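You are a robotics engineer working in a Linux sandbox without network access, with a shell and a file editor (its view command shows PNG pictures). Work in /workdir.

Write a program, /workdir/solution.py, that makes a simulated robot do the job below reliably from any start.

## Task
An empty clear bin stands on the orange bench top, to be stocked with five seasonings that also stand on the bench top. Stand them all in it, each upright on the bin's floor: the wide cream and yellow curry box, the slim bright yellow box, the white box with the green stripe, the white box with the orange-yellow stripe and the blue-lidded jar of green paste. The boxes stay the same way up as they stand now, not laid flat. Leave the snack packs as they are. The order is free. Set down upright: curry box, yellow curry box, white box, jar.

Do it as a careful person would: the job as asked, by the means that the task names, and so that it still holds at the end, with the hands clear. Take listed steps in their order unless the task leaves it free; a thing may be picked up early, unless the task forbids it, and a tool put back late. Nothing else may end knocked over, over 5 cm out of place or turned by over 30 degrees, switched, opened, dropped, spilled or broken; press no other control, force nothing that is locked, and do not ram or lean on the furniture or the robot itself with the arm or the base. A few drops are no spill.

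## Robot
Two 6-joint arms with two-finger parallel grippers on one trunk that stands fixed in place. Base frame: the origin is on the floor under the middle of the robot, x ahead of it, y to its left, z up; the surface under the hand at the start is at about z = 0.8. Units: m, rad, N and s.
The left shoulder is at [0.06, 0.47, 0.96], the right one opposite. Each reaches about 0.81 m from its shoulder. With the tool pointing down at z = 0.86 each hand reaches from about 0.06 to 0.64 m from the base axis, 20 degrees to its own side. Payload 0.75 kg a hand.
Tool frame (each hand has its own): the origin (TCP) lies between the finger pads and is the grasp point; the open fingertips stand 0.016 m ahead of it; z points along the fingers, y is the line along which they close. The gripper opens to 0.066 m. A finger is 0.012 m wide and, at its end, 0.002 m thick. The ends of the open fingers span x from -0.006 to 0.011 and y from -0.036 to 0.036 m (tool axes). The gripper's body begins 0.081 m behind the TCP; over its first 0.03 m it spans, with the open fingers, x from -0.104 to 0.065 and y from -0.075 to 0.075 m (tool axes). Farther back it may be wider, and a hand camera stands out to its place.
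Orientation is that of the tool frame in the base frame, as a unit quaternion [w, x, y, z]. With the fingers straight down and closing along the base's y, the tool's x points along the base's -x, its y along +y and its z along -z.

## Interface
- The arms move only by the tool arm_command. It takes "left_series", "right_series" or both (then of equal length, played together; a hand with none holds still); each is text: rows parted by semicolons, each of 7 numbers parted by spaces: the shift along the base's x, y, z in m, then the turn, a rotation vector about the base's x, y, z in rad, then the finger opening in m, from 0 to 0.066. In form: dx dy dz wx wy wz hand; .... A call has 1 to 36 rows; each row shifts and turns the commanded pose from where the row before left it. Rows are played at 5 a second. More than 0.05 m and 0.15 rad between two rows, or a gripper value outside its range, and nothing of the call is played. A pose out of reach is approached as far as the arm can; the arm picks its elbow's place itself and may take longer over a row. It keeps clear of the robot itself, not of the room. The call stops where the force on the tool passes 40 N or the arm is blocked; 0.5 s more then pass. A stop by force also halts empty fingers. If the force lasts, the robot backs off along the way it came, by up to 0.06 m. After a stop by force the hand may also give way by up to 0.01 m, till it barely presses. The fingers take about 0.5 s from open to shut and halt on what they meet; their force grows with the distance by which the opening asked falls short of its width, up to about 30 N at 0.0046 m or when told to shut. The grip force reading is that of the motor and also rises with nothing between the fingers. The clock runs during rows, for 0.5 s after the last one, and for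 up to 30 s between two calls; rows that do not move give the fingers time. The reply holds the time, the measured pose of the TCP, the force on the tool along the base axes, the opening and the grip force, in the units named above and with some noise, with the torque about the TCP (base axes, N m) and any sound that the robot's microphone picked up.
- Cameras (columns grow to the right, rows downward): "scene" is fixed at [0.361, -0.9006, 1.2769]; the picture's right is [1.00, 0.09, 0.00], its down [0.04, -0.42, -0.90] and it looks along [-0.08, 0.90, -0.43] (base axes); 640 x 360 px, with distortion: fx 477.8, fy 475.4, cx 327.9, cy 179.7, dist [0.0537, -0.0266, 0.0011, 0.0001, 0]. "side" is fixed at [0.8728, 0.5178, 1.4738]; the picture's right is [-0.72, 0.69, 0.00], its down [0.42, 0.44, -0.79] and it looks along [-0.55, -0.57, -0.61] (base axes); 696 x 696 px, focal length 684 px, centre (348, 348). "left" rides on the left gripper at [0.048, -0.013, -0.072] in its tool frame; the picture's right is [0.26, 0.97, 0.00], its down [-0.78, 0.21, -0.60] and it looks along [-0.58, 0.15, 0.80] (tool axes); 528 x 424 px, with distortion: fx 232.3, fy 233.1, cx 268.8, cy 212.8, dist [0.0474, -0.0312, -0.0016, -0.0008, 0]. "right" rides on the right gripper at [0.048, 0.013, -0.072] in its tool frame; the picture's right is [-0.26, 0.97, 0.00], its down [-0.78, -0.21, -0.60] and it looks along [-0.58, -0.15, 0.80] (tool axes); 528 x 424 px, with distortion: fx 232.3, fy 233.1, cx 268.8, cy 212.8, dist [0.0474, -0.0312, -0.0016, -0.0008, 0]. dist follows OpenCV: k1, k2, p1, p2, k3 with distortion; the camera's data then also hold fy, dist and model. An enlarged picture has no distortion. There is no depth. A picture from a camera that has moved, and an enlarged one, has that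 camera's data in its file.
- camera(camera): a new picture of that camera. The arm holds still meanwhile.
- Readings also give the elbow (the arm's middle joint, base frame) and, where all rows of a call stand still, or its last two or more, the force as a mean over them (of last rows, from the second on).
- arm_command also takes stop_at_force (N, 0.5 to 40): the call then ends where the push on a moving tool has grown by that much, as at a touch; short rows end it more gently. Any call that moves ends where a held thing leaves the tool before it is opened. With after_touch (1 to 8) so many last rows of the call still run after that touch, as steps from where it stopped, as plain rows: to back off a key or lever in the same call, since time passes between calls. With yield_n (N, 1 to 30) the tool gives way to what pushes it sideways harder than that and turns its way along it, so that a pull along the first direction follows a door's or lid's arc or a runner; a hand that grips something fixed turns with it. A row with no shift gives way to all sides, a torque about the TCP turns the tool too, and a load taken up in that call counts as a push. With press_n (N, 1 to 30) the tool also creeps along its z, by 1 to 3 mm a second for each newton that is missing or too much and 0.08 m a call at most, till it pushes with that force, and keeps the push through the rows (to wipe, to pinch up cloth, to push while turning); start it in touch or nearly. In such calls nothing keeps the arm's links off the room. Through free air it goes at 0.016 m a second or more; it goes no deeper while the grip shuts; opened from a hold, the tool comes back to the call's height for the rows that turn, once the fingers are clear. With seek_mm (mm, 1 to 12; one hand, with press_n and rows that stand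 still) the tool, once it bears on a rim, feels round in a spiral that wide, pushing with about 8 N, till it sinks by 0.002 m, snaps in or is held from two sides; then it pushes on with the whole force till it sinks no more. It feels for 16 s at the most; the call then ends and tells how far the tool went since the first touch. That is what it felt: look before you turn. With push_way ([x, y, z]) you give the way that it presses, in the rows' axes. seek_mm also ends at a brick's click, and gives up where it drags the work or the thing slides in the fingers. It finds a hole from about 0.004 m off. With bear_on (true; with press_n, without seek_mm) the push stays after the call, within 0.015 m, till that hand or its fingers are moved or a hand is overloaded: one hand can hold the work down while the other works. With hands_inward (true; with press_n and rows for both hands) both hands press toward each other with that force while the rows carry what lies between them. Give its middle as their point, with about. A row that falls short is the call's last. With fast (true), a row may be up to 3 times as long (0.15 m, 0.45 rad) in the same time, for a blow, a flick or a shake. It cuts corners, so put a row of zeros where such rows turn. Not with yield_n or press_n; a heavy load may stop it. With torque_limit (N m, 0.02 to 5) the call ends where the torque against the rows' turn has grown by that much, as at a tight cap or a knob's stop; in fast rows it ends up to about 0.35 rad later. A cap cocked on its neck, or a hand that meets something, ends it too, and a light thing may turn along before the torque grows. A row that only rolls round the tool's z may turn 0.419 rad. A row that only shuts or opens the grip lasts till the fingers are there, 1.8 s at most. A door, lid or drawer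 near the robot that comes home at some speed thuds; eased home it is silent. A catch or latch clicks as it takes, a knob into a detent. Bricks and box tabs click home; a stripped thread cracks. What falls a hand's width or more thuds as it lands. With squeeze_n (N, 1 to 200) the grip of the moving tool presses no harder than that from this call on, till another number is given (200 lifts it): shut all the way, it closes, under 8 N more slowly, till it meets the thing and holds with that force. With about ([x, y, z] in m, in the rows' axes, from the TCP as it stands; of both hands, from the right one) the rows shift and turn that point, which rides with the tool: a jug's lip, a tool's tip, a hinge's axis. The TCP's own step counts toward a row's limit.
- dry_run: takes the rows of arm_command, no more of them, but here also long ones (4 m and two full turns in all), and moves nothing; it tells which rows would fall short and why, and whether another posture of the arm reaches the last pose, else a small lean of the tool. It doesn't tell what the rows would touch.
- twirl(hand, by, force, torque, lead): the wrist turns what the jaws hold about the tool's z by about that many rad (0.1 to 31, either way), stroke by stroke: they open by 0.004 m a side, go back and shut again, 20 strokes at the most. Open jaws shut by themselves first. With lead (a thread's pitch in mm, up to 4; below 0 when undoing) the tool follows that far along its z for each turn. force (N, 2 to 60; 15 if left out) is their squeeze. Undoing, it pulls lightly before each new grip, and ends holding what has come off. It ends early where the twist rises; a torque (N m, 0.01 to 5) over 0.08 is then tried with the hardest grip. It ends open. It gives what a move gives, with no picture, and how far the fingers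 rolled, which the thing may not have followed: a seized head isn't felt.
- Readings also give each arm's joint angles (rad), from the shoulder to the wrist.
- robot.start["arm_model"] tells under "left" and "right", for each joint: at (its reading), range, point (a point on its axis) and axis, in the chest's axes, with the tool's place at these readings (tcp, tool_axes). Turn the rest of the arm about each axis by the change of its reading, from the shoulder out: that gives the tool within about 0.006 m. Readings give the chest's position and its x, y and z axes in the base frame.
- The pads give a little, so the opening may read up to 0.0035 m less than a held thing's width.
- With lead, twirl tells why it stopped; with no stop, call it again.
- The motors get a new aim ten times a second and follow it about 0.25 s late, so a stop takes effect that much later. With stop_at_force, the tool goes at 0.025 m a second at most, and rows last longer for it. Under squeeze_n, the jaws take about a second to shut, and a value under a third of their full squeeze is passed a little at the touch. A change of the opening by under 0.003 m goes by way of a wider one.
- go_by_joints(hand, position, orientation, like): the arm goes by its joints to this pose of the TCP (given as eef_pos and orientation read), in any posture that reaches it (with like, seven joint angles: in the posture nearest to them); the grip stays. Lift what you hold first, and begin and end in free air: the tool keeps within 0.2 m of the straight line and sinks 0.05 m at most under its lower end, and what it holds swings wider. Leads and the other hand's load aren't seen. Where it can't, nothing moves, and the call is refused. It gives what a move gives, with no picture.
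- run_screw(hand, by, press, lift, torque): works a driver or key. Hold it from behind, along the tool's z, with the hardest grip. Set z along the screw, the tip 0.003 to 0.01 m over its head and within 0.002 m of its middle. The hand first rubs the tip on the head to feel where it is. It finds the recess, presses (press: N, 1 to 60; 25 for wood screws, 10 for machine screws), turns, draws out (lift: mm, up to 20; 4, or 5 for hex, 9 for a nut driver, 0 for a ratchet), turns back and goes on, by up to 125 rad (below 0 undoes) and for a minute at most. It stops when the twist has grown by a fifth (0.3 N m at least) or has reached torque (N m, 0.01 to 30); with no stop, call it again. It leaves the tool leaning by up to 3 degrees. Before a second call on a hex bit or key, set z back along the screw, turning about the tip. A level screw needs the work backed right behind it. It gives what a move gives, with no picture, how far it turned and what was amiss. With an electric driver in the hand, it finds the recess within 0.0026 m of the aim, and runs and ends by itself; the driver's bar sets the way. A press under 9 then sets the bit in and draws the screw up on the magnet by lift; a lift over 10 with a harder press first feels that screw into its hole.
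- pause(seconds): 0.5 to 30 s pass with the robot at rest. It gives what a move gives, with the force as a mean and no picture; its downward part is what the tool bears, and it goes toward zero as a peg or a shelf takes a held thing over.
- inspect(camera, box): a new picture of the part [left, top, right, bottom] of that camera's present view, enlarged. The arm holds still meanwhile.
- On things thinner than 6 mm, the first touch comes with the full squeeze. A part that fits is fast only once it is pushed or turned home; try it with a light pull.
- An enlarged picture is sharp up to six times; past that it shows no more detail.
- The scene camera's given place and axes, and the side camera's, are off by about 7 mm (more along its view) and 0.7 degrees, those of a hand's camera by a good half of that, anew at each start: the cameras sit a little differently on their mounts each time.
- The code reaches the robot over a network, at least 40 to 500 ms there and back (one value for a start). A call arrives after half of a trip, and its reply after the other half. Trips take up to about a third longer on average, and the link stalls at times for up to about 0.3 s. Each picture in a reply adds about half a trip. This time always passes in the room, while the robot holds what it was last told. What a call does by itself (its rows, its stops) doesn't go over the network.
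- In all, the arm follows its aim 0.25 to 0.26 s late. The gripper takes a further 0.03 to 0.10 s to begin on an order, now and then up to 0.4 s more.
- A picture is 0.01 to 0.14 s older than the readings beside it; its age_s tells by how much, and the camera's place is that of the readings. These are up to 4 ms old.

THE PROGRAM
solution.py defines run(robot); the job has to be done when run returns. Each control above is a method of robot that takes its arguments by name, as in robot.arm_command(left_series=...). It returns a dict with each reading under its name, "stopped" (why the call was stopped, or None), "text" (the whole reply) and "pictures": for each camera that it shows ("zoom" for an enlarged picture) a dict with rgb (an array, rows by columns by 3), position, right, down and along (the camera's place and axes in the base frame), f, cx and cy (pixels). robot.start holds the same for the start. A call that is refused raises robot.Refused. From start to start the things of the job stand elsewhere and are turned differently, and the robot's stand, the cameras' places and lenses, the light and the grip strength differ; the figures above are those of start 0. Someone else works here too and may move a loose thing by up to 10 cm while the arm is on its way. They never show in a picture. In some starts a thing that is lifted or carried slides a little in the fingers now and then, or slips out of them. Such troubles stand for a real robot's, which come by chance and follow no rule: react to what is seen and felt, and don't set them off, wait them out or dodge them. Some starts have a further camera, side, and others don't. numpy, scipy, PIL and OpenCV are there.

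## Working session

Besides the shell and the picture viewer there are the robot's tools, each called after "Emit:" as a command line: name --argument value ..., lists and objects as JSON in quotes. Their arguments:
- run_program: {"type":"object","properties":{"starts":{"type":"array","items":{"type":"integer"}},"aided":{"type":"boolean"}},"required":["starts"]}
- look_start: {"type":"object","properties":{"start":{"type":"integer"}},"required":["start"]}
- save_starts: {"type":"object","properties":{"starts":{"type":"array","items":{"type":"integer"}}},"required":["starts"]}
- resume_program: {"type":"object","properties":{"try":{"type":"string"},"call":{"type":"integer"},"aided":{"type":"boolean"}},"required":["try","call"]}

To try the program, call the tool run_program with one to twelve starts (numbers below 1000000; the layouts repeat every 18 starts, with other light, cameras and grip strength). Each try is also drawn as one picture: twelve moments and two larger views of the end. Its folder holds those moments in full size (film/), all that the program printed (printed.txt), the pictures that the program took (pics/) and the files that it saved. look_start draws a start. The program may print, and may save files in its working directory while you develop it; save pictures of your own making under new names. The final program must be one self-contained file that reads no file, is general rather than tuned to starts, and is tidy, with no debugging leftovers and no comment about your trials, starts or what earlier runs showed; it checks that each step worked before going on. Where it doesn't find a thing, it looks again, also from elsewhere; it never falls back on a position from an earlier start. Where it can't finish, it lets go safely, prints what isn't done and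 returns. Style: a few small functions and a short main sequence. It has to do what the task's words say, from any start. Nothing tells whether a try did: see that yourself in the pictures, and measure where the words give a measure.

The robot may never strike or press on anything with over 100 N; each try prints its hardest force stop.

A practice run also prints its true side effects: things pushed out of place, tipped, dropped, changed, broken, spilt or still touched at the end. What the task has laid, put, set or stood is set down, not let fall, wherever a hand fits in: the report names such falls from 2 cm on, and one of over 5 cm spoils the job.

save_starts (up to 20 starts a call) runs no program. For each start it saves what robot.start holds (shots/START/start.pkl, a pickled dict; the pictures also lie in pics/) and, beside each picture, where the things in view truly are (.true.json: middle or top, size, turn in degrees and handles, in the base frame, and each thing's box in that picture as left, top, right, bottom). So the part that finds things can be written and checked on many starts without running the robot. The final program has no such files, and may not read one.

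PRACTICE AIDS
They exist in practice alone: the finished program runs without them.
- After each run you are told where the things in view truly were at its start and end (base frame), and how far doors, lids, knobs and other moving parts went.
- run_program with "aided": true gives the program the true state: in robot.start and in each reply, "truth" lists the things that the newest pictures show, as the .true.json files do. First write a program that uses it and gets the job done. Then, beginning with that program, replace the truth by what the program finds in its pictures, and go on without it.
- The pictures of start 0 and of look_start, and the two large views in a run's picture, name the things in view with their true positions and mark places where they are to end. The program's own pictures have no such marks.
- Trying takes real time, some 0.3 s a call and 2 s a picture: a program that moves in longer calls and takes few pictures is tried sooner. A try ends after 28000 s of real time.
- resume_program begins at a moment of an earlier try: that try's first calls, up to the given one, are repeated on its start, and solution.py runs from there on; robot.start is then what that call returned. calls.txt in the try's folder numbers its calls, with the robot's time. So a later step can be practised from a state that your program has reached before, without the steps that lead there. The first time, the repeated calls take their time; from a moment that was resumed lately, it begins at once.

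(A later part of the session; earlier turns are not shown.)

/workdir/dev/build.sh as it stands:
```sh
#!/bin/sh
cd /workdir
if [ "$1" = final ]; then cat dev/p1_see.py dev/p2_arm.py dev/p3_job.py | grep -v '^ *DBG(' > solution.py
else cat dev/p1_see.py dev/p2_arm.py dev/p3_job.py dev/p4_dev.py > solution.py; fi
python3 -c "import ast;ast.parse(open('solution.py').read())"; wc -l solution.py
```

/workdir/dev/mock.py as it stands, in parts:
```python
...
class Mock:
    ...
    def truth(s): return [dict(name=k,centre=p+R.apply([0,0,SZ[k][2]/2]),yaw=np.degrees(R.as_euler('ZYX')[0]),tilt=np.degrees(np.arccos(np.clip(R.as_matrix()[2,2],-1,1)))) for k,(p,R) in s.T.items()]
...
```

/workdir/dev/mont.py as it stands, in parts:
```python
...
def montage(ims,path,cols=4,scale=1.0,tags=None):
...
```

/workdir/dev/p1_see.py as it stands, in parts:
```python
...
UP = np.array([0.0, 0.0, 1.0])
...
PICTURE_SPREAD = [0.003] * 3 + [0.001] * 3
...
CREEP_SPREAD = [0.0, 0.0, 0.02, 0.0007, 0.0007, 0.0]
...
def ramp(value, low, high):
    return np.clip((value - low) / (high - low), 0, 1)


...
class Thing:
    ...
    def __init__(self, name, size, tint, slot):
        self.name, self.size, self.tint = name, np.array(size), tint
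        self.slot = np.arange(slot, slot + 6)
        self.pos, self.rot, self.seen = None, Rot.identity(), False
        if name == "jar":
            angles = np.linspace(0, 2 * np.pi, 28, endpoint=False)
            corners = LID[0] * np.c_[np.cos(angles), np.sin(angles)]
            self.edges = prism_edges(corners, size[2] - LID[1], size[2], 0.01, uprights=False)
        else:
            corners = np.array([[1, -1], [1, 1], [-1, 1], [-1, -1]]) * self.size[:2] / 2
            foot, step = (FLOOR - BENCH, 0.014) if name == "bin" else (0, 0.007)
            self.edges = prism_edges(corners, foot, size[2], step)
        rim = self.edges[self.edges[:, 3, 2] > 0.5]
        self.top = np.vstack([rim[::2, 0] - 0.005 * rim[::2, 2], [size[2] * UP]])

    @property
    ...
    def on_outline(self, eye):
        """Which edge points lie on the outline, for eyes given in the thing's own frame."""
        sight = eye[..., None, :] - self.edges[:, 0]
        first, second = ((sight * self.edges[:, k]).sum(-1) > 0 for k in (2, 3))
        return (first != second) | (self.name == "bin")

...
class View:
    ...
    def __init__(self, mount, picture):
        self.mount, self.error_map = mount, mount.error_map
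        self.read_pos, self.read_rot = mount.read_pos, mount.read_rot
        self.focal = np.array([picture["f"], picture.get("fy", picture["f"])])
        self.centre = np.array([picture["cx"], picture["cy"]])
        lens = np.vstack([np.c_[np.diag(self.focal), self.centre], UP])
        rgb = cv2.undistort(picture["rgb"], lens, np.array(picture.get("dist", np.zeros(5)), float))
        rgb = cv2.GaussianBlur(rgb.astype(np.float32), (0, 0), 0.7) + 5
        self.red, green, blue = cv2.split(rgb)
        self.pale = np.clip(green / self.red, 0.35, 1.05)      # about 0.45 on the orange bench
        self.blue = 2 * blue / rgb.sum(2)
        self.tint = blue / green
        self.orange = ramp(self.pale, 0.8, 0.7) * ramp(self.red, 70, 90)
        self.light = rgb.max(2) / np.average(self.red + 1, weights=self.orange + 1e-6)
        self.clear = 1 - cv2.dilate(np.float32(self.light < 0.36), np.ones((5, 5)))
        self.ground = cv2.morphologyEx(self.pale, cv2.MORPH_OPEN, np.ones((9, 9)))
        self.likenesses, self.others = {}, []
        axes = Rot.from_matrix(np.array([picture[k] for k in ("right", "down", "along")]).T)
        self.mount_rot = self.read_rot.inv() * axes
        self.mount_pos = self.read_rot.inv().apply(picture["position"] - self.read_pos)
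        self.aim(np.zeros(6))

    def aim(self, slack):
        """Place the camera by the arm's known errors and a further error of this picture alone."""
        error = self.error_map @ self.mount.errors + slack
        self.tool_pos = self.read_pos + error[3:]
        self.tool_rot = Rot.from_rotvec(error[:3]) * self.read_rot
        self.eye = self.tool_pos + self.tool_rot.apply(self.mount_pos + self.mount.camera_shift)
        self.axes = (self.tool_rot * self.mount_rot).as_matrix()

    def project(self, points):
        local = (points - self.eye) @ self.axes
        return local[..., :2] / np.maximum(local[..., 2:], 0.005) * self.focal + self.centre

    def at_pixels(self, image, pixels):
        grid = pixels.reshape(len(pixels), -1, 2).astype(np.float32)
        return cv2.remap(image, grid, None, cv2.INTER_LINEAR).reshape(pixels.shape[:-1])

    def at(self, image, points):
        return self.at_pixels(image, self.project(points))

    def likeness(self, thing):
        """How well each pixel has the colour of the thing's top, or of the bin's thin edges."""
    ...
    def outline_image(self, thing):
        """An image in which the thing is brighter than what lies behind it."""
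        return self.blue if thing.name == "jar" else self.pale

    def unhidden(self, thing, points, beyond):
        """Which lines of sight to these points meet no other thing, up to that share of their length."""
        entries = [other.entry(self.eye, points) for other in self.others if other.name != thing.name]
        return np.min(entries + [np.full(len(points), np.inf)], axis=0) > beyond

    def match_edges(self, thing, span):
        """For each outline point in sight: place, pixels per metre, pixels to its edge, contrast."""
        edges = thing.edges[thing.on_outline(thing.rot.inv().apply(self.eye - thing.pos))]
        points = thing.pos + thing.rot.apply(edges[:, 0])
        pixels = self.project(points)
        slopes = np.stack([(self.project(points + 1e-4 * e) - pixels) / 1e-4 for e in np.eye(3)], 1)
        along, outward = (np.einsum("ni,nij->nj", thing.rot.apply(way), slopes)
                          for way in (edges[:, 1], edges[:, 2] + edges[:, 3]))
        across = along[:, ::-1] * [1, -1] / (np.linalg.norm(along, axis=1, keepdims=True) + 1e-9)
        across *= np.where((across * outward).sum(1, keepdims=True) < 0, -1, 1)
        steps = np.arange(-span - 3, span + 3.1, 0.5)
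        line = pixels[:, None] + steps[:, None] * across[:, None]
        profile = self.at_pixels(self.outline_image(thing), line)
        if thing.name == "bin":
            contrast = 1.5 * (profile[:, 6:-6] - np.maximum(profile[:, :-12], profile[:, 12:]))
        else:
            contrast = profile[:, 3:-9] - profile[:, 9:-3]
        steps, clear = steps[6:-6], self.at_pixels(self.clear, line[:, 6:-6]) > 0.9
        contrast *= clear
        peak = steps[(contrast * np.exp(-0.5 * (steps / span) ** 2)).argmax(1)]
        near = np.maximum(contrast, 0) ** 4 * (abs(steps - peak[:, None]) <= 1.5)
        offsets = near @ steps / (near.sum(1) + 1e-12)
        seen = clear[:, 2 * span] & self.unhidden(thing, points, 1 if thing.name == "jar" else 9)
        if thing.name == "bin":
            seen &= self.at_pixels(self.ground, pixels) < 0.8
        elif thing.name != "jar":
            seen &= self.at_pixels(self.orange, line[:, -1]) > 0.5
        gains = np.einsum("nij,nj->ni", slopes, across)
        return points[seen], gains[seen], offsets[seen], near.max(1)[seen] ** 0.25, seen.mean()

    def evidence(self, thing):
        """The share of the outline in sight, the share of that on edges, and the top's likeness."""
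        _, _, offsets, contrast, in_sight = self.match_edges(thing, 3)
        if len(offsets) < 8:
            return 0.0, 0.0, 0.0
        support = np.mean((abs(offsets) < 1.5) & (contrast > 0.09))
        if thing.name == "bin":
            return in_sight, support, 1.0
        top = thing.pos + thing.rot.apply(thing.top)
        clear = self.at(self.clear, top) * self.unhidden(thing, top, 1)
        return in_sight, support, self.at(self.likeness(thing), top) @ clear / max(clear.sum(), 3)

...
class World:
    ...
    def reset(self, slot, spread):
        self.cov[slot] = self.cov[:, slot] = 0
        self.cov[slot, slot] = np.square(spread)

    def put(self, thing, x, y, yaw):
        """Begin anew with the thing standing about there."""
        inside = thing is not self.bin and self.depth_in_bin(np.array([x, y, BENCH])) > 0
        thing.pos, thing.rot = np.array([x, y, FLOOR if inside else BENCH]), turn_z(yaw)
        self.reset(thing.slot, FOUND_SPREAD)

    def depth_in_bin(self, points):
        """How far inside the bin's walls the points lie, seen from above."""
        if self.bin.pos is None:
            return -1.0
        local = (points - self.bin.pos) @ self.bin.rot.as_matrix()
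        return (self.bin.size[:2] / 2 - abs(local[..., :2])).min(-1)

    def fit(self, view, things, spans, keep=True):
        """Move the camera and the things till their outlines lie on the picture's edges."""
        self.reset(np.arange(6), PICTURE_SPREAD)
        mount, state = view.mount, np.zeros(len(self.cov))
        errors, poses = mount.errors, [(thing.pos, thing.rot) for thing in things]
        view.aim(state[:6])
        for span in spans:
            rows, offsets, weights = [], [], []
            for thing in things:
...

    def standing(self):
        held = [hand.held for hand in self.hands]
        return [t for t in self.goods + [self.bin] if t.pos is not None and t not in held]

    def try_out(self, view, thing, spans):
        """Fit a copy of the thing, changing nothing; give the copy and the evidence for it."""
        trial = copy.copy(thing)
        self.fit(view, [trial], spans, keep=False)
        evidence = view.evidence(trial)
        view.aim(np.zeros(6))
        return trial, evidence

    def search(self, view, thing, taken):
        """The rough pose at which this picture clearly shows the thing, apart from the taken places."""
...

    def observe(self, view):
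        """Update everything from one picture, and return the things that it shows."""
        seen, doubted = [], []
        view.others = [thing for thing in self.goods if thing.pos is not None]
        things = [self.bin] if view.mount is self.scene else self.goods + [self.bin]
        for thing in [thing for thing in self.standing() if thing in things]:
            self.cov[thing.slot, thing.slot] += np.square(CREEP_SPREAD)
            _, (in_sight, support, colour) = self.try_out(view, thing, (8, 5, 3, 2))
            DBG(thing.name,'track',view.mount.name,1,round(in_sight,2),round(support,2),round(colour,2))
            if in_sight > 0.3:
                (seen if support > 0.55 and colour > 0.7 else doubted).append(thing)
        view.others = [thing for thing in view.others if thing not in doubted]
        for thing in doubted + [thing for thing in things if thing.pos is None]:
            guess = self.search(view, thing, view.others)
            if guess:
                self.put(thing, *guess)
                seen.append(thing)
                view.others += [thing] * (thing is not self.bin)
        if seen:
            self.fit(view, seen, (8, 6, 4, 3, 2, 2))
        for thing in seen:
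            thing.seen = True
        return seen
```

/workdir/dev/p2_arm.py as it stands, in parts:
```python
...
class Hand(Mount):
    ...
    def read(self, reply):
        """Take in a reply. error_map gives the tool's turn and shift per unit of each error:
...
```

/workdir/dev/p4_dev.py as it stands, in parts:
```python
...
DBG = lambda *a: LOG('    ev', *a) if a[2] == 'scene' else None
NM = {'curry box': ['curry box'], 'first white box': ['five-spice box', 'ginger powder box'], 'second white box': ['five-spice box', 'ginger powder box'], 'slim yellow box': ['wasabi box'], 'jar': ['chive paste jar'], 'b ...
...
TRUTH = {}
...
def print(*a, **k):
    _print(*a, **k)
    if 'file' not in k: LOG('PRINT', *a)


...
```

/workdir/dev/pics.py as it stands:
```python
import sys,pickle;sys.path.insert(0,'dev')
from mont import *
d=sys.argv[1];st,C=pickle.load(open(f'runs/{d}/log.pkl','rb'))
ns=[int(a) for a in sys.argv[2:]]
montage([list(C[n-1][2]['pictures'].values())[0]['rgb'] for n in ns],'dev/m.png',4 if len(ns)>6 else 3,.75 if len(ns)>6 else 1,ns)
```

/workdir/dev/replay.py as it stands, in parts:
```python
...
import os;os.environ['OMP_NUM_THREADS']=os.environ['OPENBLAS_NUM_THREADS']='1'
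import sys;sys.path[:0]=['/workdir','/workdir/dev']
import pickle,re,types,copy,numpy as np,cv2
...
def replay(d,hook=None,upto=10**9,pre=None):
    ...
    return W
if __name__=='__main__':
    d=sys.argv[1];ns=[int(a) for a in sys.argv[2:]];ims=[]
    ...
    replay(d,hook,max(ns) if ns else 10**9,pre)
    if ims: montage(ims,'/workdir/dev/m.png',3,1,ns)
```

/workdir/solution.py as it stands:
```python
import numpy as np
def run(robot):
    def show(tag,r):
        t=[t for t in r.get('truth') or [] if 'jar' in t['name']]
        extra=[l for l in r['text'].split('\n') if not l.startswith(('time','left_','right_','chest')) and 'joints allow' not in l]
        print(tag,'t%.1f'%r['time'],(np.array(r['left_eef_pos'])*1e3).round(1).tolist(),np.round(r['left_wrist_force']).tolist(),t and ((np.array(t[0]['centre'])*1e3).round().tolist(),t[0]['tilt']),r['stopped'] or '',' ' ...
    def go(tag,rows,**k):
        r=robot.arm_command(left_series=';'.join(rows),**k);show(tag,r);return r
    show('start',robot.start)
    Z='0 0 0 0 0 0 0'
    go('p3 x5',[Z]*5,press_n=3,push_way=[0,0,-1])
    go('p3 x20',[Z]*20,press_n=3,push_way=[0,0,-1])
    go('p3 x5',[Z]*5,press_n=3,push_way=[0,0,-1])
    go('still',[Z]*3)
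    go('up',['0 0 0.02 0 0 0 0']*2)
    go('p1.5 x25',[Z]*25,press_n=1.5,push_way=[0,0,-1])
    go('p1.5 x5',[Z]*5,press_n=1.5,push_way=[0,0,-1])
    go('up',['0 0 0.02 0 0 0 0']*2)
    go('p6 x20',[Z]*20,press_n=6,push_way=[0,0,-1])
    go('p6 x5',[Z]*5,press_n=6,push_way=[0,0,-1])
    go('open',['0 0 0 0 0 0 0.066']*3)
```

```bash
cd /workdir; cp dev/p1_see.py dev/p1_old.py; python3 - <<'E'
p='dev/p1_see.py';s=open(p).read()
# rim flag
s=s.replace('''        rim = self.edges[self.edges[:, 3, 2] > 0.5]
        self.top = np.vstack([rim[::2, 0] - 0.005 * rim[::2, 2], [size[2] * UP]])
''','''        self.on_rim = self.edges[:, 3, 2] > 0.5
        rim = self.edges[self.on_rim][::2]
        self.top = np.vstack([rim[:, 0] - 0.005 * rim[:, 2], [size[2] * UP]])
''')
s=s.replace('''        rgb = cv2.GaussianBlur(rgb.astype(np.float32), (0, 0), 0.7) + 5
''','''        self.rgb = rgb = cv2.GaussianBlur(rgb.astype(np.float32), (0, 0), 0.7) + 5
''')
s=s.replace('''cv2.INTER_LINEAR).reshape(pixels.shape[:-1])''','''cv2.INTER_LINEAR).reshape(pixels.shape[:-1] + image.shape[2:])''')
a=s.index('    def match_edges');b=s.index('    def evidence')
s=s[:a]+'''    def top_profile(self, thing, pixels):
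        """How far the colour at these pixels falls off from that of the thing's top."""
        top = thing.pos + thing.rot.apply(thing.top)
        weights = self.at(self.likeness(thing), top) * self.unhidden(thing, top, 1) + 1e-6
        colour = np.average(self.at(self.rgb, top), 0, weights) + 1
        return -np.linalg.norm(self.at_pixels(self.rgb, pixels) - colour, axis=-1) / np.linalg.norm(colour)

    def match_edges(self, thing, span):
        """For each edge point in sight: place, pixels per metre, pixels to its edge, contrast.
        The rim of a box's top shows against anything; the rest of its outline against the bench."""
        box = thing.name not in ("bin", "jar")
        outline = thing.on_outline(thing.rot.inv().apply(self.eye - thing.pos))
        shown = outline | thing.on_rim & box
        edges, rim, outline = thing.edges[shown], thing.on_rim[shown], outline[shown]
        points = thing.pos + thing.rot.apply(edges[:, 0])
        pixels = self.project(points)
        slopes = np.stack([(self.project(points + 1e-4 * e) - pixels) / 1e-4 for e in np.eye(3)], 1)
        along, outward = (np.einsum("ni,nij->nj", thing.rot.apply(way), slopes)
                          for way in (edges[:, 1], edges[:, 2] + edges[:, 3] * outline[:, None]))
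        across = along[:, ::-1] * [1, -1] / (np.linalg.norm(along, axis=1, keepdims=True) + 1e-9)
        across *= np.where((across * outward).sum(1, keepdims=True) < 0, -1, 1)
        steps = np.arange(-span - 3, span + 3.1, 0.5)
        line = pixels[:, None] + steps[:, None] * across[:, None]
        profile = self.at_pixels(self.outline_image(thing), line)
        if box:
            profile[rim] = self.top_profile(thing, line[rim])
        if thing.name == "bin":
            contrast = 1.5 * (profile[:, 6:-6] - np.maximum(profile[:, :-12], profile[:, 12:]))
        else:
            contrast = profile[:, 3:-9] - profile[:, 9:-3]
        steps, clear = steps[6:-6], self.at_pixels(self.clear, line[:, 6:-6]) > 0.9
        contrast *= clear
        peak = steps[(contrast * np.exp(-0.5 * (steps / span) ** 2)).argmax(1)]
        near = np.maximum(contrast, 0) ** 4 * (abs(steps - peak[:, None]) <= 1.5)
        offsets, contrast = near @ steps / (near.sum(1) + 1e-12), near.max(1) ** 0.25
        seen = clear[:, 2 * span] & self.unhidden(thing, points, 1)
        if thing.name == "bin":
            seen &= (self.at_pixels(self.ground, pixels) < 0.8) & self.unhidden(thing, points, 9)
        elif box:
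            backed = (self.at_pixels(self.orange, line[:, -1]) > 0.5) & self.unhidden(thing, points, 9)
            seen &= backed & outline | rim & (contrast > 0.09)
        gains = np.einsum("nij,nj->ni", slopes, across)
        return points[seen], gains[seen], offsets[seen], contrast[seen], seen.mean()

'''+s[b:]
open(p,'w').write(s)
E
cat > dev/stats.py <<'E'
"""Replays runs and collects, per picture and known thing, the evidence and the error against the truth."""
import sys,pickle;sys.path.insert(0,'/workdir/dev')
from replay import *
from multiprocessing import Pool
def errv(t):
    cs=[S.TRUTH[n] for n in S.NM[t.name] if n in S.TRUTH]
    if not cs: return None
    mid=t.pos+t.rot.apply([0,0,t.size[2]/2]);c=min(cs,key=lambda c:np.linalg.norm(mid-c['centre']))
    return np.r_[(mid-c['centre'])*1e3,0 if t.name=='jar' else (np.degrees(t.yaw)-c['yaw']+90)%180-90,c.get('tilt',0)]
def one(d):
    rows=[];ev={}
    def pre(W,v):
        ev.clear()
        def dbg(*a):
            if isinstance(a[1],str): ev[a[0]]=a[4:7]
        S.DBG=dbg
    def hook(W,v,seen):
        for t in W.standing():
            rows.append(dict(d=d,n=v.n,cam=v.mount.name,name=t.name,seen=t in seen,ev=ev.get(t.name),err=errv(t),inbin=t is not W.bin and W.depth_in_bin(t.pos)>0,dist=np.linalg.norm(t.pos-v.eye),off=np.linalg.norm(t.pos[:2]-v.tool_pos[:2])))
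    try: replay(d,hook,330,pre)
    except Exception as e: import traceback;print(d,traceback.format_exc()[-300:])
    return rows
if __name__=='__main__':
    with Pool(2) as P: R=sum(P.map(one,sys.argv[2:],1),[])
    pickle.dump(R,open(sys.argv[1],'wb'))
E
cat > dev/stats2.py <<'E'
import sys,pickle,numpy as np,collections
for f in sys.argv[1:]:
    R=pickle.load(open(f,'rb'));print(f)
    for nm in('curry','first','secon','slim','jar','bin'):
        for inb in(False,True):
            A=[r for r in R if r['name'].startswith(nm) and r['inbin']==inb and r['cam']!='scene' and r['seen'] and r['err'] is not None and r['n']>22]
            if not A: continue
            B={(r['d'],r['n']):r['err'] for r in R if r['name']=='bin' and r['err'] is not None}
            E=np.array([r['err'][:4]-np.r_[B.get((r['d'],r['n']),np.zeros(5))[:2]*(nm!='bin'),0,0] for r in A])
            print(' %-5s in%d seen %4d  xy-bin p50 %.1f p90 %.1f max %.1f | yaw p50 %.1f p90 %.1f max %.0f | sight p10 %.2f support p10 %.2f p50 %.2f'%(nm,inb,len(A),*np.percentile(np.hypot(E[:,0],E[:,1]),[50,90,100]),*np.percentile(abs(E[:,3]),[50,90,100]),np.percentile([r['ev'][0] for r in A if r['ev']],10),*np.percentile([r['ev'][1] for r in A if r['ev']],[10,50])))
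E
RUNS=$(echo 008_start{7,8,11,12,13,14,15,16,17,21,23}); cat dev/p1_old.py dev/p2_arm.py dev/p3_job.py dev/p4_dev.py > solution.py; time python3 dev/stats.py /tmp/old.pkl $RUNS; dev/build.sh; time python3 dev/stats.py /tmp/new.pkl $RUNS; python3 dev/stats2.py /tmp/old.pkl /tmp/new.pkl
```

```text
1020 solution.py
/tmp/old.pkl
 curry in0 seen   26  xy-bin p50 2.1 p90 4.4 max 11.9 | yaw p50 0.3 p90 0.8 max 1 | sight p10 0.62 support p10 0.85 p50 0.98
 curry in1 seen   73  xy-bin p50 1.2 p90 2.6 max 16.7 | yaw p50 0.5 p90 1.0 max 2 | sight p10 0.38 support p10 0.57 p50 0.73
 first in0 seen   27  xy-bin p50 2.4 p90 6.5 max 7.6 | yaw p50 0.5 p90 1.0 max 1 | sight p10 0.58 support p10 0.94 p50 1.00
 first in1 seen  132  xy-bin p50 0.9 p90 2.0 max 6.2 | yaw p50 0.3 p90 0.8 max 2 | sight p10 0.38 support p10 0.73 p50 0.88
 secon in0 seen   47  xy-bin p50 2.7 p90 5.9 max 7.9 | yaw p50 0.4 p90 0.8 max 1 | sight p10 0.47 support p10 0.82 p50 0.98
 secon in1 seen   89  xy-bin p50 1.6 p90 3.0 max 17.5 | yaw p50 0.6 p90 1.1 max 2 | sight p10 0.38 support p10 0.62 p50 0.84
 slim  in0 seen   57  xy-bin p50 1.6 p90 4.5 max 11.6 | yaw p50 0.5 p90 3.8 max 8 | sight p10 0.52 support p10 0.74 p50 0.82
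 slim  in1 seen   39  xy-bin p50 1.1 p90 3.0 max 7.3 | yaw p50 0.5 p90 2.0 max 5 | sight p10 0.42 support p10 0.61 p50 0.76
 jar   in0 seen   58  xy-bin p50 2.2 p90 5.3 max 14.8 | yaw p50 0.0 p90 0.0 max 0 | sight p10 0.46 support p10 0.89 p50 1.00
 jar   in1 seen   68  xy-bin p50 1.0 p90 1.7 max 2.6 | yaw p50 0.0 p90 0.0 max 0 | sight p10 0.53 support p10 0.94 p50 1.00
 bin   in0 seen  178  xy-bin p50 2.2 p90 5.0 max 6.9 | yaw p50 0.3 p90 0.7 max 2 | sight p10 0.34 support p10 0.69 p50 0.82
/tmp/new.pkl
 curry in0 seen   26  xy-bin p50 1.3 p90 3.2 max 4.6 | yaw p50 0.5 p90 0.9 max 1 | sight p10 0.65 support p10 0.80 p50 0.92
 curry in1 seen  160  xy-bin p50 0.8 p90 1.5 max 2.5 | yaw p50 0.4 p90 0.9 max 1 | sight p10 0.40 support p10 0.61 p50 0.70
 first in0 seen   24  xy-bin p50 2.6 p90 5.8 max 6.5 | yaw p50 0.6 p90 1.6 max 3 | sight p10 0.72 support p10 0.83 p50 0.99
 first in1 seen  155  xy-bin p50 1.0 p90 1.7 max 2.5 | yaw p50 0.3 p90 0.8 max 2 | sight p10 0.48 support p10 0.76 p50 0.93
 secon in0 seen   50  xy-bin p50 2.1 p90 4.9 max 5.9 | yaw p50 0.3 p90 0.6 max 1 | sight p10 0.48 support p10 0.80 p50 0.95
 secon in1 seen  122  xy-bin p50 1.2 p90 2.1 max 3.1 | yaw p50 0.3 p90 0.8 max 1 | sight p10 0.45 support p10 0.67 p50 0.84
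 slim  in0 seen   75  xy-bin p50 1.3 p90 3.1 max 43.1 | yaw p50 0.3 p90 1.9 max 15 | sight p10 0.63 support p10 0.57 p50 0.79
 slim  in1 seen   74  xy-bin p50 1.2 p90 2.0 max 6.9 | yaw p50 0.3 p90 1.1 max 3 | sight p10 0.34 support p10 0.60 p50 0.80
 jar   in0 seen   60  xy-bin p50 2.0 p90 4.5 max 6.7 | yaw p50 0.0 p90 0.0 max 0 | sight p10 0.46 support p10 0.88 p50 1.00
 jar   in1 seen   68  xy-bin p50 1.0 p90 1.5 max 2.5 | yaw p50 0.0 p90 0.0 max 0 | sight p10 0.53 support p10 0.92 p50 1.00
 bin   in0 seen  177  xy-bin p50 1.8 p90 3.7 max 7.1 | yaw p50 0.3 p90 0.6 max 1 | sight p10 0.34 support p10 0.69 p50 0.83
real	2m19.825s
user	4m21.852s
sys	0m4.056s

real	2m11.783s
user	4m5.865s
sys	0m3.005s
```

```bash
cd /workdir; python3 - <<'E'
import pickle,numpy as np
R=pickle.load(open('/tmp/new.pkl','rb'))
print('outliers');
for r in R:
    if r['seen'] and r['err'] is not None and r['name']!='bin' and (np.hypot(*r['err'][:2])>16 or abs(r['err'][3])>6): print(r['d'][4:],r['n'],r['name'][:4],r['err'].round(),r['ev'] and np.array(r['ev']).round(2).tolist(),round(r['dist'],2))
print('doubted')
for nm in('curry','first','secon','slim','jar','bin'):
    A=[r for r in R if r['name'].startswith(nm) and not r['seen'] and r['ev'] and r['ev'][0]>.3 and r['cam']!='scene']
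    print(nm,len(A),' '.join('%s:%d(%.1f,%.2f,%.1f,d%d)'%(r['d'][9:],r['n'],*r['ev'],r['dist']*100) for r in A if r['dist']<.4)[:900])
E
```

```text
outliers
start7 8 curr [11. 16. -0.  1.  0.] None 0.51
start7 8 jar [16. 19.  0.  0.  0.] None 0.6
start8 16 firs [ -5. -22.  -0.  -6.   0.] None 0.52
start8 16 seco [  8. -37.  -0.  -5.   0.] None 0.65
start12 8 jar [  1. -37.   0.   0.   0.] None 0.5
start12 10 jar [  7. -27.   0.   0.   0.] [0.54, 0.6, 1.0] 0.45
start12 12 firs [-126.  199.   -0.   23.    0.] None 0.57
start12 12 slim [ 2. -7.  0. 18.  0.] None 0.51
start12 21 slim [ 1.  1.  1. 15.  0.] [0.97, 0.77, 0.88] 0.66
start12 31 slim [ 1.  5.  1. 15.  0.] [0.37, 0.83, 0.95] 0.33
start12 73 slim [-1.  7.  1. 12.  0.] [0.92, 0.65, 0.9] 0.71
start12 104 slim [-1.  7.  1.  8.  0.] [0.97, 0.85, 1.0] 0.44
start12 110 slim [-1.  6.  1.  8.  0.] [0.82, 0.88, 0.96] 0.64
start13 15 seco [-10.  16.  -0.   1.   0.] None 0.61
start14 6 curr [14. -9. -0.  2.  0.] None 0.54
start16 6 curr [ -3. -17.  -0.  -3.   0.] None 0.51
start16 6 jar [  9. -29.  -0.   0.   0.] None 0.69
start16 15 firs [-19.  -2.  -0.  -4.   0.] None 0.52
start16 15 seco [16. -1. -0.  1.  0.] None 0.54
start21 7 jar [ 10. -21.   0.   0.   0.] None 0.58
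start21 11 slim [13.  6.  0. 35.  0.] None 0.55
start21 20 slim [10.  4.  1. 42.  0.] [0.94, 0.66, 0.76] 0.63
start21 90 slim [-22. -36.   0.  -9.   0.] [0.71, 0.43, 0.62] 0.51
start23 4 curr [30.  4. -0.  1.  0.] None 0.56
start23 4 jar [53.  6.  0.  0.  0.] None 0.68
start23 6 slim [-2. 21.  1. -3.  0.] None 0.57
start23 6 jar [ 3. 19.  0.  0.  0.] [0.82, 1.0, 1.0] 0.52
doubted
curry 20 8:132(0.3,0.76,0.0,d30) 11:126(0.5,0.54,0.6,d30) 12:104(0.8,0.57,0.7,d30) 12:153(0.5,0.35,1.0,d35) 13:135(0.6,0.42,0.6,d28) 14:104(0.7,0.54,0.9,d26) 15:94(0.5,0.45,1.0,d30) 16:125(0.7,0.56,0.7,d31) 21:167(0.6,0.51,1.0,d32)
first 3 
secon 8 7:77(0.3,0.75,0.7,d22) 23:139(0.6,0.51,1.0,d29)
slim 32 7:220(0.3,0.79,0.5,d37) 7:228(0.7,0.53,1.0,d34) 13:216(0.3,0.90,0.4,d38) 14:31(0.8,0.70,0.6,d32) 14:148(0.6,0.54,1.0,d28) 14:158(0.6,0.54,1.0,d28) 14:188(0.7,0.55,1.0,d28) 14:238(0.7,0.55,1.0,d28) 14:248(0.7,0.54,1.0,d28) 14:258(0.7,0.55,1.0,d28) 14:299(0.7,0.55,1.0,d28) 14:329(0.7,0.52,1.0,d28) 15:26(0.3,0.43,0.0,d31) 17:206(0.5,0.67,0.4,d36) 21:218(0.5,0.50,0.7,d35) 21:220(1.0,0.42,1.0,d34)
jar 9 7:228(0.3,0.67,0.4,d36) 12:31(0.6,0.18,0.5,d26) 15:172(1.0,0.07,0.0,d21) 15:176(1.0,0.00,0.0,d36) 15:231(0.4,0.83,0.5,d35) 21:223(0.4,0.92,0.5,d35)
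bin 13 
```

```bash
cd /workdir; cat > dev/points.py <<'E'
"""Draws the matched edge points of one thing: usage points.py RUN:call:name ..."""
import sys;sys.path.insert(0,'/workdir/dev')
from replay import *
from multiprocessing import Pool
def one(a):
    d,n,nm=a.split(':');n=int(n);out=[]
    def hook(W,v,seen):
        if v.n!=n: return
        t=[t for t in W.goods+[W.bin] if t.name.startswith(nm)][0]
        P,g,o,c,f=v.match_edges(t,3);U=v.project(P);C=U.mean(0);h=max(np.ptp(U,axis=0).max()/2+12,30);sc=380/(2*h)
        M=np.array([[sc,0,190-sc*C[0]],[0,sc,190-sc*C[1]]]);im=cv2.warpAffine(np.clip((v.rgb-5)*1.15,0,255).astype(np.uint8),M,(380,380),flags=cv2.INTER_CUBIC)
        for u,oo,cc in zip(U,o,c): cv2.circle(im,tuple((M@[*u,1]).round().astype(int).tolist()),2,(0,255,0) if abs(oo)<1.5 and cc>.09 else (255,0,0) if cc>.09 else (0,0,255),-1)
        out.append(im);print(a,np.round(v.evidence(t),2))
    S.DBG=lambda *a:None
    replay(d,hook,n);return out[0]
if __name__=='__main__':
    with Pool(2) as P: montage(P.map(one,sys.argv[1:],1),'/workdir/dev/m.png',4,1,[a[9:] for a in sys.argv[1:]])
E
python3 dev/points.py 008_start14:148:slim 008_start7:228:slim 008_start21:220:slim 008_start12:12:first 008_start12:153:curry 008_start21:167:curry 008_start21:11:slim 008_start14:152:slim
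```

```text
008_start7:228:slim [0.77 0.44 1.  ]
008_start12:12:first [0.56 0.88 0.97]
008_start12:153:curry [0.45 0.23 0.99]
008_start21:11:slim [0.76 0.53 0.67]
008_start14:148:slim [0.69 0.23 1.  ]
008_start21:220:slim [0.94 0.43 1.  ]
008_start21:167:curry [0.63 0.54 1.  ]
008_start14:152:slim [1.   0.79 1.  ]
```

View /workdir/dev/m.png

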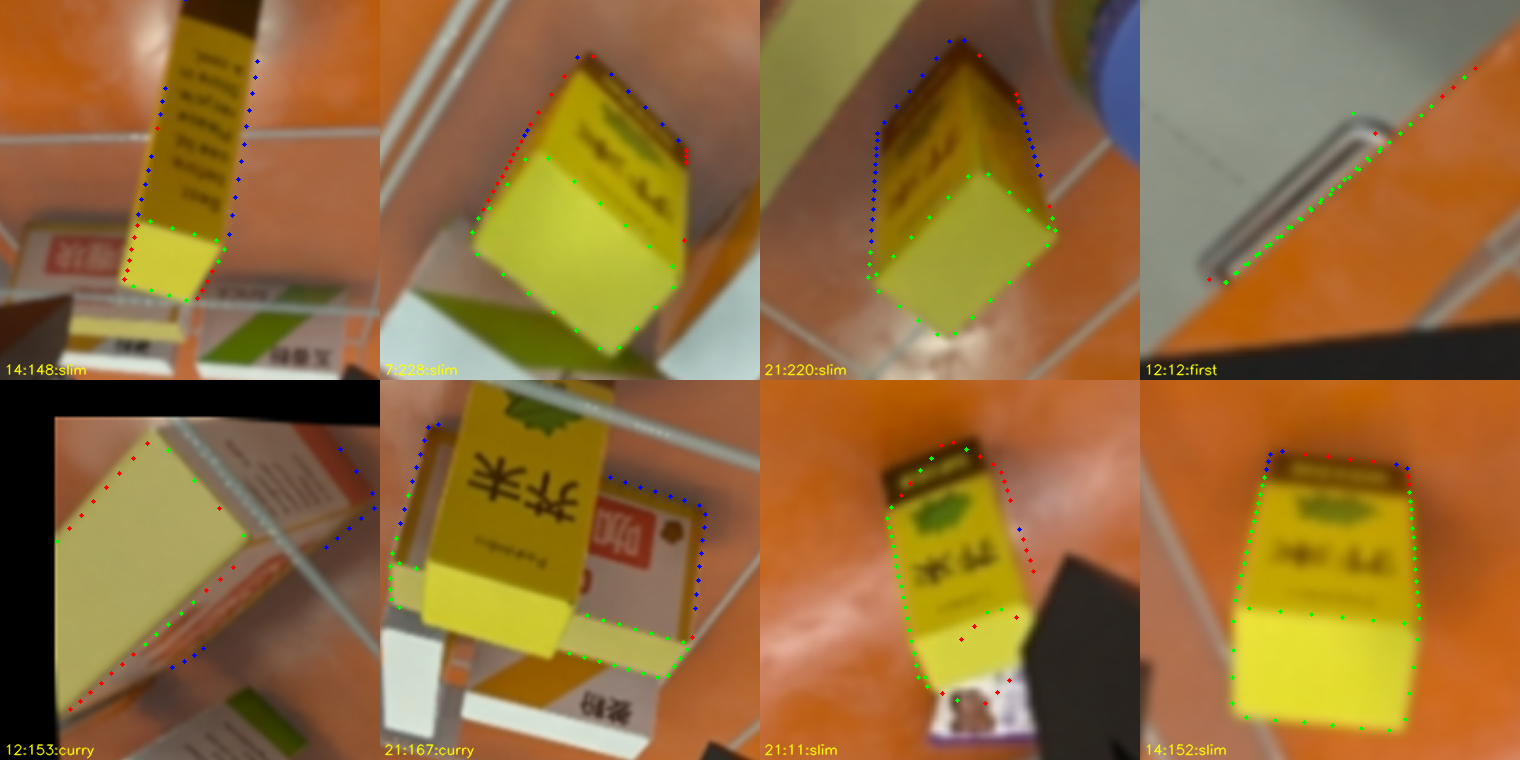

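```bash
cd /workdir; python3 - <<'E'
p='dev/p1_see.py';s=open(p).read()
a=s.index("        seen = clear[:, 2 * span] & self.unhidden(thing, points, 1)");b=s.index('    def evidence')
s=s[:a]+'''        seen, alone = clear[:, 2 * span] & self.unhidden(thing, points, 1), self.unhidden(thing, points, 9)
        if thing.name == "bin":
            seen &= alone & (self.at_pixels(self.ground, pixels) < 0.8)
        elif box:
            on_bench = alone & (self.at_pixels(self.orange, line[:, -1]) > 0.5)
            seen &= rim & outline & alone | (rim | on_bench) & (contrast > 0.09)
        gains = np.einsum("nij,nj->ni", slopes, across)
        return points[seen], gains[seen], offsets[seen], contrast[seen], seen[rim | (not box)].mean()

'''+s[b:]
# rows, vagueness, hints
a=s.index("    def fit(self, view, things");b=s.index("    def standing")
s=s[:a]+'''    def sensitivity(self, view, thing, points, gains):
        """How points of the thing shift in the picture with each of the estimated errors."""
        rows = np.zeros((len(points), len(self.cov)))
        rows[:, :6] = -np.c_[np.cross(points - view.tool_pos, gains), gains]
        rows[:, view.mount.slot] = rows[:, :6] @ view.error_map
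        rows[:, thing.slot] = np.c_[np.cross(points - thing.pos, gains), gains]
        return rows

    def vagueness(self, view, thing):
        """How far the thing may well stand from where this camera expects it."""
        rows = self.sensitivity(view, thing, np.tile(thing.pos, (2, 1)), np.eye(3)[:2])
        return np.sqrt(np.trace(rows @ self.cov @ rows.T))

    def fit(self, view, things, spans, keep=True, bin_shift=(0, 0)):
        """Move the camera and the things till their outlines lie on the picture's edges."""
        self.reset(np.arange(6), PICTURE_SPREAD)
        mount, state = view.mount, np.zeros(len(self.cov))
        errors, poses = mount.errors, {thing: (thing.pos, thing.rot) for thing in things + self.standing()}

        def apply(things):
            mount.errors = errors + state[mount.slot]
            view.aim(state[:6])
            for thing in things:
                thing.pos = poses[thing][0] + state[thing.slot[3:]]
                thing.rot = Rot.from_rotvec(state[thing.slot[:3]]) * poses[thing][1]

        state[self.bin.slot[3:5]] = bin_shift
        apply(things)
        for span in spans:
            matches = [view.match_edges(thing, span) for thing in things]
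            rows = np.vstack([self.sensitivity(view, t, *match[:2]) for t, match in zip(things, matches)])
            wanted = np.concatenate([match[2] for match in matches]) + rows @ state
            weights = ramp(np.concatenate([match[3] for match in matches]), 0.06, 0.2)
            for tolerance in span * np.array([1, 0.6, 0.4, 0.4]):
                trust = weights / (1 + ((wanted - rows @ state) / tolerance) ** 2) ** 2
                cov = np.linalg.solve(np.eye(len(state)) + self.cov @ (rows.T * trust) @ rows, self.cov)
                state = cov @ (rows.T @ (trust * wanted))
            apply(things)
        mount.errors = errors
        if keep:
            self.cov = (cov + cov.T) / 2
            for other in self.hands + [self.scene]:
                other.errors = other.errors + state[other.slot]
            apply(poses)

'''+s[b:]
a=s.index("    def observe(self, view)")
s=s[:a]+'''    def observe(self, view):
        """Update everything from one picture, and return the things that it shows."""
        seen, doubted, bin_shift = [], [], (0, 0)
        view.others = [thing for thing in self.goods if thing.pos is not None]
        things = [self.bin] if view.mount is self.scene else self.goods + [self.bin]
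        for thing in [thing for thing in self.standing() if thing in things]:
            self.cov[thing.slot, thing.slot] += np.square(CREEP_SPREAD)
            _, (in_sight, support, colour) = self.try_out(view, thing, (8, 5, 3, 2))
            DBG(thing.name,'track',view.mount.name,1,round(in_sight,2),round(support,2),round(colour,2),round(self.vagueness(view, thing)*1e3,1))
            if thing is self.bin and self.vagueness(view, thing) > 0.012:
                doubted.append(thing)                # from far off, its parallel edges get mixed up
            elif in_sight > 0.35 and support > 0.62 and colour > 0.7:
                seen.append(thing)
            elif in_sight > 0.35 and np.linalg.norm(thing.pos - view.eye) < 0.002 * view.focal[0]:
                doubted.append(thing)
        view.others = [thing for thing in view.others if thing not in doubted]
        for thing in doubted + [thing for thing in things if thing.pos is None]:
            guess = self.search(view, thing, view.others)
            if not guess:
                continue
            if (thing is self.bin and thing.pos is not None
                    and np.hypot(*guess[:2] - thing.pos[:2]) < 3 * self.vagueness(view, thing)):
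                bin_shift = guess[:2] - thing.pos[:2]
            else:
                self.put(thing, *guess)
            seen.append(thing)
            view.others += [thing] * (thing is not self.bin)
        if seen:
            self.fit(view, seen, (8, 6, 4, 3, 2, 2), bin_shift=bin_shift)
        for thing in seen:
            thing.seen = True
        return seen
'''
open(p,'w').write(s)
p='dev/stats.py';s=open(p).read()
s=s.replace("a[4:7]","a[4:8]")
open(p,'w').write(s)
E
cat > dev/stats3.py <<'E'
import pickle,numpy as np,sys
R=pickle.load(open(sys.argv[1],'rb'))
print('outliers');
for r in R:
    if r['seen'] and r['err'] is not None and (np.hypot(*r['err'][:2])>(35 if r['n']<22 else 12) or abs(r['err'][3])>7): print(r['d'][4:],r['n'],r['name'][:4],r['err'].round(),r['ev'] and np.array(r['ev']).round(2).tolist(),round(r['dist'],2))
print('doubted')
for nm in('curry','first','secon','slim','jar','bin'):
    A=[r for r in R if r['name'].startswith(nm) and not r['seen'] and r['ev'] and r['ev'][0]>.35 and r['cam']!='scene']
    print(nm,len(A),' '.join('%s:%d(%.1f,%.2f,%.1f,v%d,d%d)'%(r['d'][9:],r['n'],*r['ev'],r['dist']*100) for r in A if r['dist']<.4 or nm=='bin')[:700])
print('bin in survey')
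for d in dict.fromkeys(r['d'] for r in R):
    print(d[4:],' '.join('%s%d%s(%.1f,%.2f,v%d)'%(r['cam'][0],r['n'],'+' if r['seen'] else '-',r['ev'][0],r['ev'][1],r['ev'][3]) for r in R if r['d']==d and r['name']=='bin' and r['ev'] and (r['n']<23 and r['ev'][0]>.25)), 'scene',''.join('+' if r['seen'] else '-' for r in R if r['d']==d and r['name']=='bin' and r['cam']=='scene'))
E
RUNS=$(echo 008_start{7,8,9,11,12,13,14,15,16,17,21,23}); dev/build.sh; python3 dev/stats.py /tmp/new.pkl $RUNS; python3 dev/stats2.py /tmp/new.pkl; python3 dev/stats3.py /tmp/new.pkl
```

```text
1036 solution.py
/tmp/new.pkl
 curry in0 seen   28  xy-bin p50 2.3 p90 6.3 max 9.7 | yaw p50 0.7 p90 1.4 max 2 | sight p10 0.84 support p10 0.84 p50 0.92
 curry in1 seen  180  xy-bin p50 0.9 p90 1.9 max 6.6 | yaw p50 0.4 p90 0.9 max 1 | sight p10 0.59 support p10 0.74 p50 0.90
 first in0 seen   49  xy-bin p50 2.8 p90 4.6 max 5.9 | yaw p50 0.6 p90 1.2 max 4 | sight p10 0.92 support p10 0.90 p50 0.99
 first in1 seen  156  xy-bin p50 1.1 p90 1.9 max 5.1 | yaw p50 0.3 p90 0.8 max 2 | sight p10 0.61 support p10 0.90 p50 0.98
 secon in0 seen   71  xy-bin p50 2.1 p90 4.8 max 6.3 | yaw p50 0.5 p90 0.8 max 2 | sight p10 0.61 support p10 0.81 p50 0.96
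 secon in1 seen  124  xy-bin p50 1.3 p90 2.3 max 2.9 | yaw p50 0.3 p90 0.8 max 2 | sight p10 0.62 support p10 0.79 p50 0.96
 slim  in0 seen   98  xy-bin p50 1.0 p90 3.6 max 36.0 | yaw p50 0.5 p90 3.1 max 82 | sight p10 0.70 support p10 0.77 p50 0.94
 slim  in1 seen   82  xy-bin p50 1.3 p90 2.1 max 6.7 | yaw p50 0.3 p90 0.9 max 2 | sight p10 0.60 support p10 0.80 p50 0.94
 jar   in0 seen   71  xy-bin p50 2.0 p90 4.0 max 6.7 | yaw p50 0.0 p90 0.0 max 0 | sight p10 0.46 support p10 0.89 p50 1.00
 jar   in1 seen   68  xy-bin p50 1.0 p90 1.7 max 2.5 | yaw p50 0.0 p90 0.0 max 0 | sight p10 0.53 support p10 0.94 p50 1.00
 bin   in0 seen  158  xy-bin p50 2.1 p90 6.2 max 8.7 | yaw p50 0.3 p90 0.7 max 1 | sight p10 0.36 support p10 0.72 p50 0.83
outliers
start8 11 slim [-38.  -4.   1. -82.   0.] None 0.53
start8 16 seco [  8. -37.  -0.  -5.   0.] None 0.65
start8 28 slim [-33.   6.   0. -82.   0.] [0.55, 0.7, 0.91, 4.9] 0.25
start8 142 slim [-31.   5.   1. -79.   0.] [0.95, 0.63, 0.99, 5.1] 0.24
start8 145 slim [-34.   4.   1. -78.   0.] [0.8, 0.79, 0.99, 3.3] 0.19
start9 13 seco [-16.  48.   0.   6.   0.] None 0.62
start9 178 slim [6. 1. 0. 7. 0.] [1.0, 0.92, 0.98, 4.7] 0.8
start12 8 curr [ 19. -43.  -0.  -6.   0.] None 0.58
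start21 11 slim [13.  6.  0. 34.  0.] None 0.55
start21 20 slim [15.  7.  0. 40.  0.] [0.9, 0.69, 0.72, 23.2] 0.64
start21 135 slim [11.  0.  0. 42.  0.] [0.75, 0.72, 0.82, 6.1] 0.28
start21 138 slim [ 8.  2.  0. 42.  0.] [0.7, 0.77, 0.91, 3.0] 0.22
doubted
curry 8 11:126(0.4,0.88,0.6,v2,d30) 12:104(0.7,0.64,0.7,v4,d30) 13:135(0.4,0.45,0.6,v3,d28) 16:125(0.8,0.69,0.7,v3,d31)
first 9 9:172(0.7,0.27,0.3,v2,d26) 9:175(0.6,0.39,0.4,v2,d35) 9:178(0.9,0.38,0.3,v2,d35) 9:181(0.7,0.30,0.3,v3,d35)
secon 6 
slim 16 7:228(1.0,0.62,1.0,v2,d34) 12:34(0.6,0.70,0.7,v3,d26) 14:31(1.0,0.82,0.6,v2,d32) 17:206(0.5,0.83,0.4,v3,d36)
jar 10 9:24(0.4,0.00,0.0,v4,d34) 15:172(1.0,0.04,0.0,v2,d21) 15:176(1.0,0.00,0.0,v3,d36) 15:231(0.4,0.83,0.4,v2,d35) 21:26(0.4,0.33,0.4,v6,d33) 21:223(0.4,0.92,0.5,v2,d35)
bin 25 7:220(0.5,0.61,1.0,v4,d35) 8:16(0.7,0.22,1.0,v50,d62) 8:18(0.4,0.46,1.0,v24,d53) 9:13(0.4,0.68,1.0,v54,d71) 11:17(0.5,0.44,1.0,v54,d70) 11:232(0.4,0.46,1.0,v3,d64) 11:241(0.6,0.49,1.0,v3,d71) 11:253(0.7,0.62,1.0,v3,d46) 12:64(0.4,0.87,1.0,v16,d26) 13:19(0.6,0.70,1.0,v19,d48) 13:216(0.5,0.56,1.0,v5,d35) 15:15(0.6,0.69,1.0,v53,d68) 15:252(0.4,0.57,1.0,v3,d70) 16:134(0.5,0.43,1.0,v5,d55) 16:209(0.5,0.62,1.0,v2,d37) 16:227(0.7,0.56,1.0,v3,d63) 16:236(0.5,0.49,1.0,v3,d75) 16:255(0.7,0.55,1.0,v3,d53) 16:259(0.4,0.40,1.0,v3,d62) 17:15(0.5,0.41,1.0,v51,d64) 17:17(0.4,0.91,1.0,v25,d55) 17:19(0.7,0.71,1.0,v19,d47) 21:16(0.7,0.73,1.0,v49,d58) 21:18(0.5,0.88,1.0,v23,d49) 21:20(0.5,0.91,1.0,v19,d44)
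bin in survey
start7  scene -----
start8 r16-(0.7,0.22,v50) r18-(0.4,0.46,v24) r20+(0.6,0.76,v18) s21-(0.4,0.62,v22) scene ------
start9 r13-(0.4,0.68,v54) r15-(0.3,0.52,v27) r17+(0.9,0.33,v23) s18-(0.5,0.94,v19) scene ---------
start11 r17-(0.5,0.44,v54) r19-(0.3,0.82,v27) r21+(1.0,0.68,v21) s22+(0.8,0.78,v18) scene ++++++
start12 s22+(0.8,0.79,v24) scene +++++++
start13 r19-(0.6,0.70,v19) s20-(0.5,0.72,v19) scene ------
start14 r15-(0.3,0.28,v55) r17+(0.4,0.94,v9) r19+(0.9,0.67,v5) s20+(0.8,0.91,v17) scene ++++
start15 r15-(0.6,0.69,v53) r17+(0.3,0.71,v10) r19+(0.9,0.94,v5) s20+(0.8,0.36,v23) scene +++++-
start16 s20+(0.7,0.82,v17) scene ++++++
start17 r15-(0.5,0.41,v51) r17-(0.4,0.91,v25) r19-(0.7,0.71,v19) s20+(0.8,0.82,v22) scene ++++++
start21 r16-(0.7,0.73,v49) r18-(0.5,0.88,v23) r20-(0.5,0.91,v19) s21+(0.7,0.80,v18) scene ++++++
start23 s18+(0.9,0.74,v19) scene ++++++
```

```bash
cd /workdir; python3 dev/points.py 008_start8:11:slim 008_start8:28:slim 008_start8:142:slim 008_start21:135:slim 008_start13:19:bin 008_start17:19:bin 008_start21:20:bin 008_start11:21:bin; cp dev/m.png /tmp/m1.png; grep -h '^held' runs/007_start4/log.txt | cut -c1-30 | tr '\n' ' '; python3 dev/pics.py 007_start4 $(grep -h '^held' runs/007_start4/log.txt | sed 's/held #\([0-9]*\).*/\1/' | awk 'NR%2==0' | head -8); python3 -c "
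import cv2,numpy as np
a,b=cv2.imread('/tmp/m1.png'),cv2.imread('dev/m.png');b=cv2.resize(b,(a.shape[1],b.shape[0]*a.shape[1]//b.shape[1]))
cv2.imwrite('dev/m.png',np.vstack([a,b]))"
```

```text
008_start8:11:slim [0.8  0.78 1.  ]
008_start8:142:slim [0.95 0.63 0.99]
008_start13:19:bin [0.55 0.7  1.  ]
008_start21:20:bin [0.52 0.26 1.  ]
008_start8:28:slim [0.6  0.62 0.87]
008_start21:135:slim [0.75 0.68 0.77]
008_start17:19:bin [0.71 0.43 1.  ]
008_start11:21:bin [0.96 0.67 1.  ]
held #41 cu(0,1,0,1) [10. 24.  held #46 cu(1,2,0,0) [10. 24.  held #49 cu(2,3,0,0 T4) [10. 2 held #57 cu(1,3,0,1) [10. 24.  held #60 cu(1,2,-1,0) [10. 24. held #85 fi(8,2,-1,1) [ 0. 24. held #90 fi(6,3,-1,0) [ 0. 24. held #94 fi(4,2,-3,0) [ 0. 24. held #102 fi(5,2,-3,1) [ 0. 24 held #105 fi(5,2,-3,0) [ 0. 24 held #127 se(6,0,-2,0) [ 0. 24 held #132 se(7,1,-2,0) [ 0. 24 held #137 se(5,4,-2,0) [ 0. 24 held #143 se(5,5,-2,0) [ 0. 24 held #147 se(4,6,-2,0) [ 0. 24 held #173 sl(-1,4,1,0) [ 0. 26 held #178 sl(0,5,1,1 T4) [ 0.  held #181 sl(0,5,2,1 T5) [ 0.  held #191 sl(-1,4,1,1) [ 0. 26 held #200 sl(0,4,2,1) [ 0. 26. held #221 ja(0,3,-2) [30.  9.  held #226 ja(1,4,-2) [30.  9.  held #231 ja(2,3,-3 T3) [30.   held #234 ja(2,1,-3) [30.  9.  held #237 ja(2,2,-5 T3) [30.   held #240 ja(2,1,-2 T4) [30.   held #248 ja(0,1,-3) [30.  9.  held #251 ja(2,1,-2) [30.  9.  
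```

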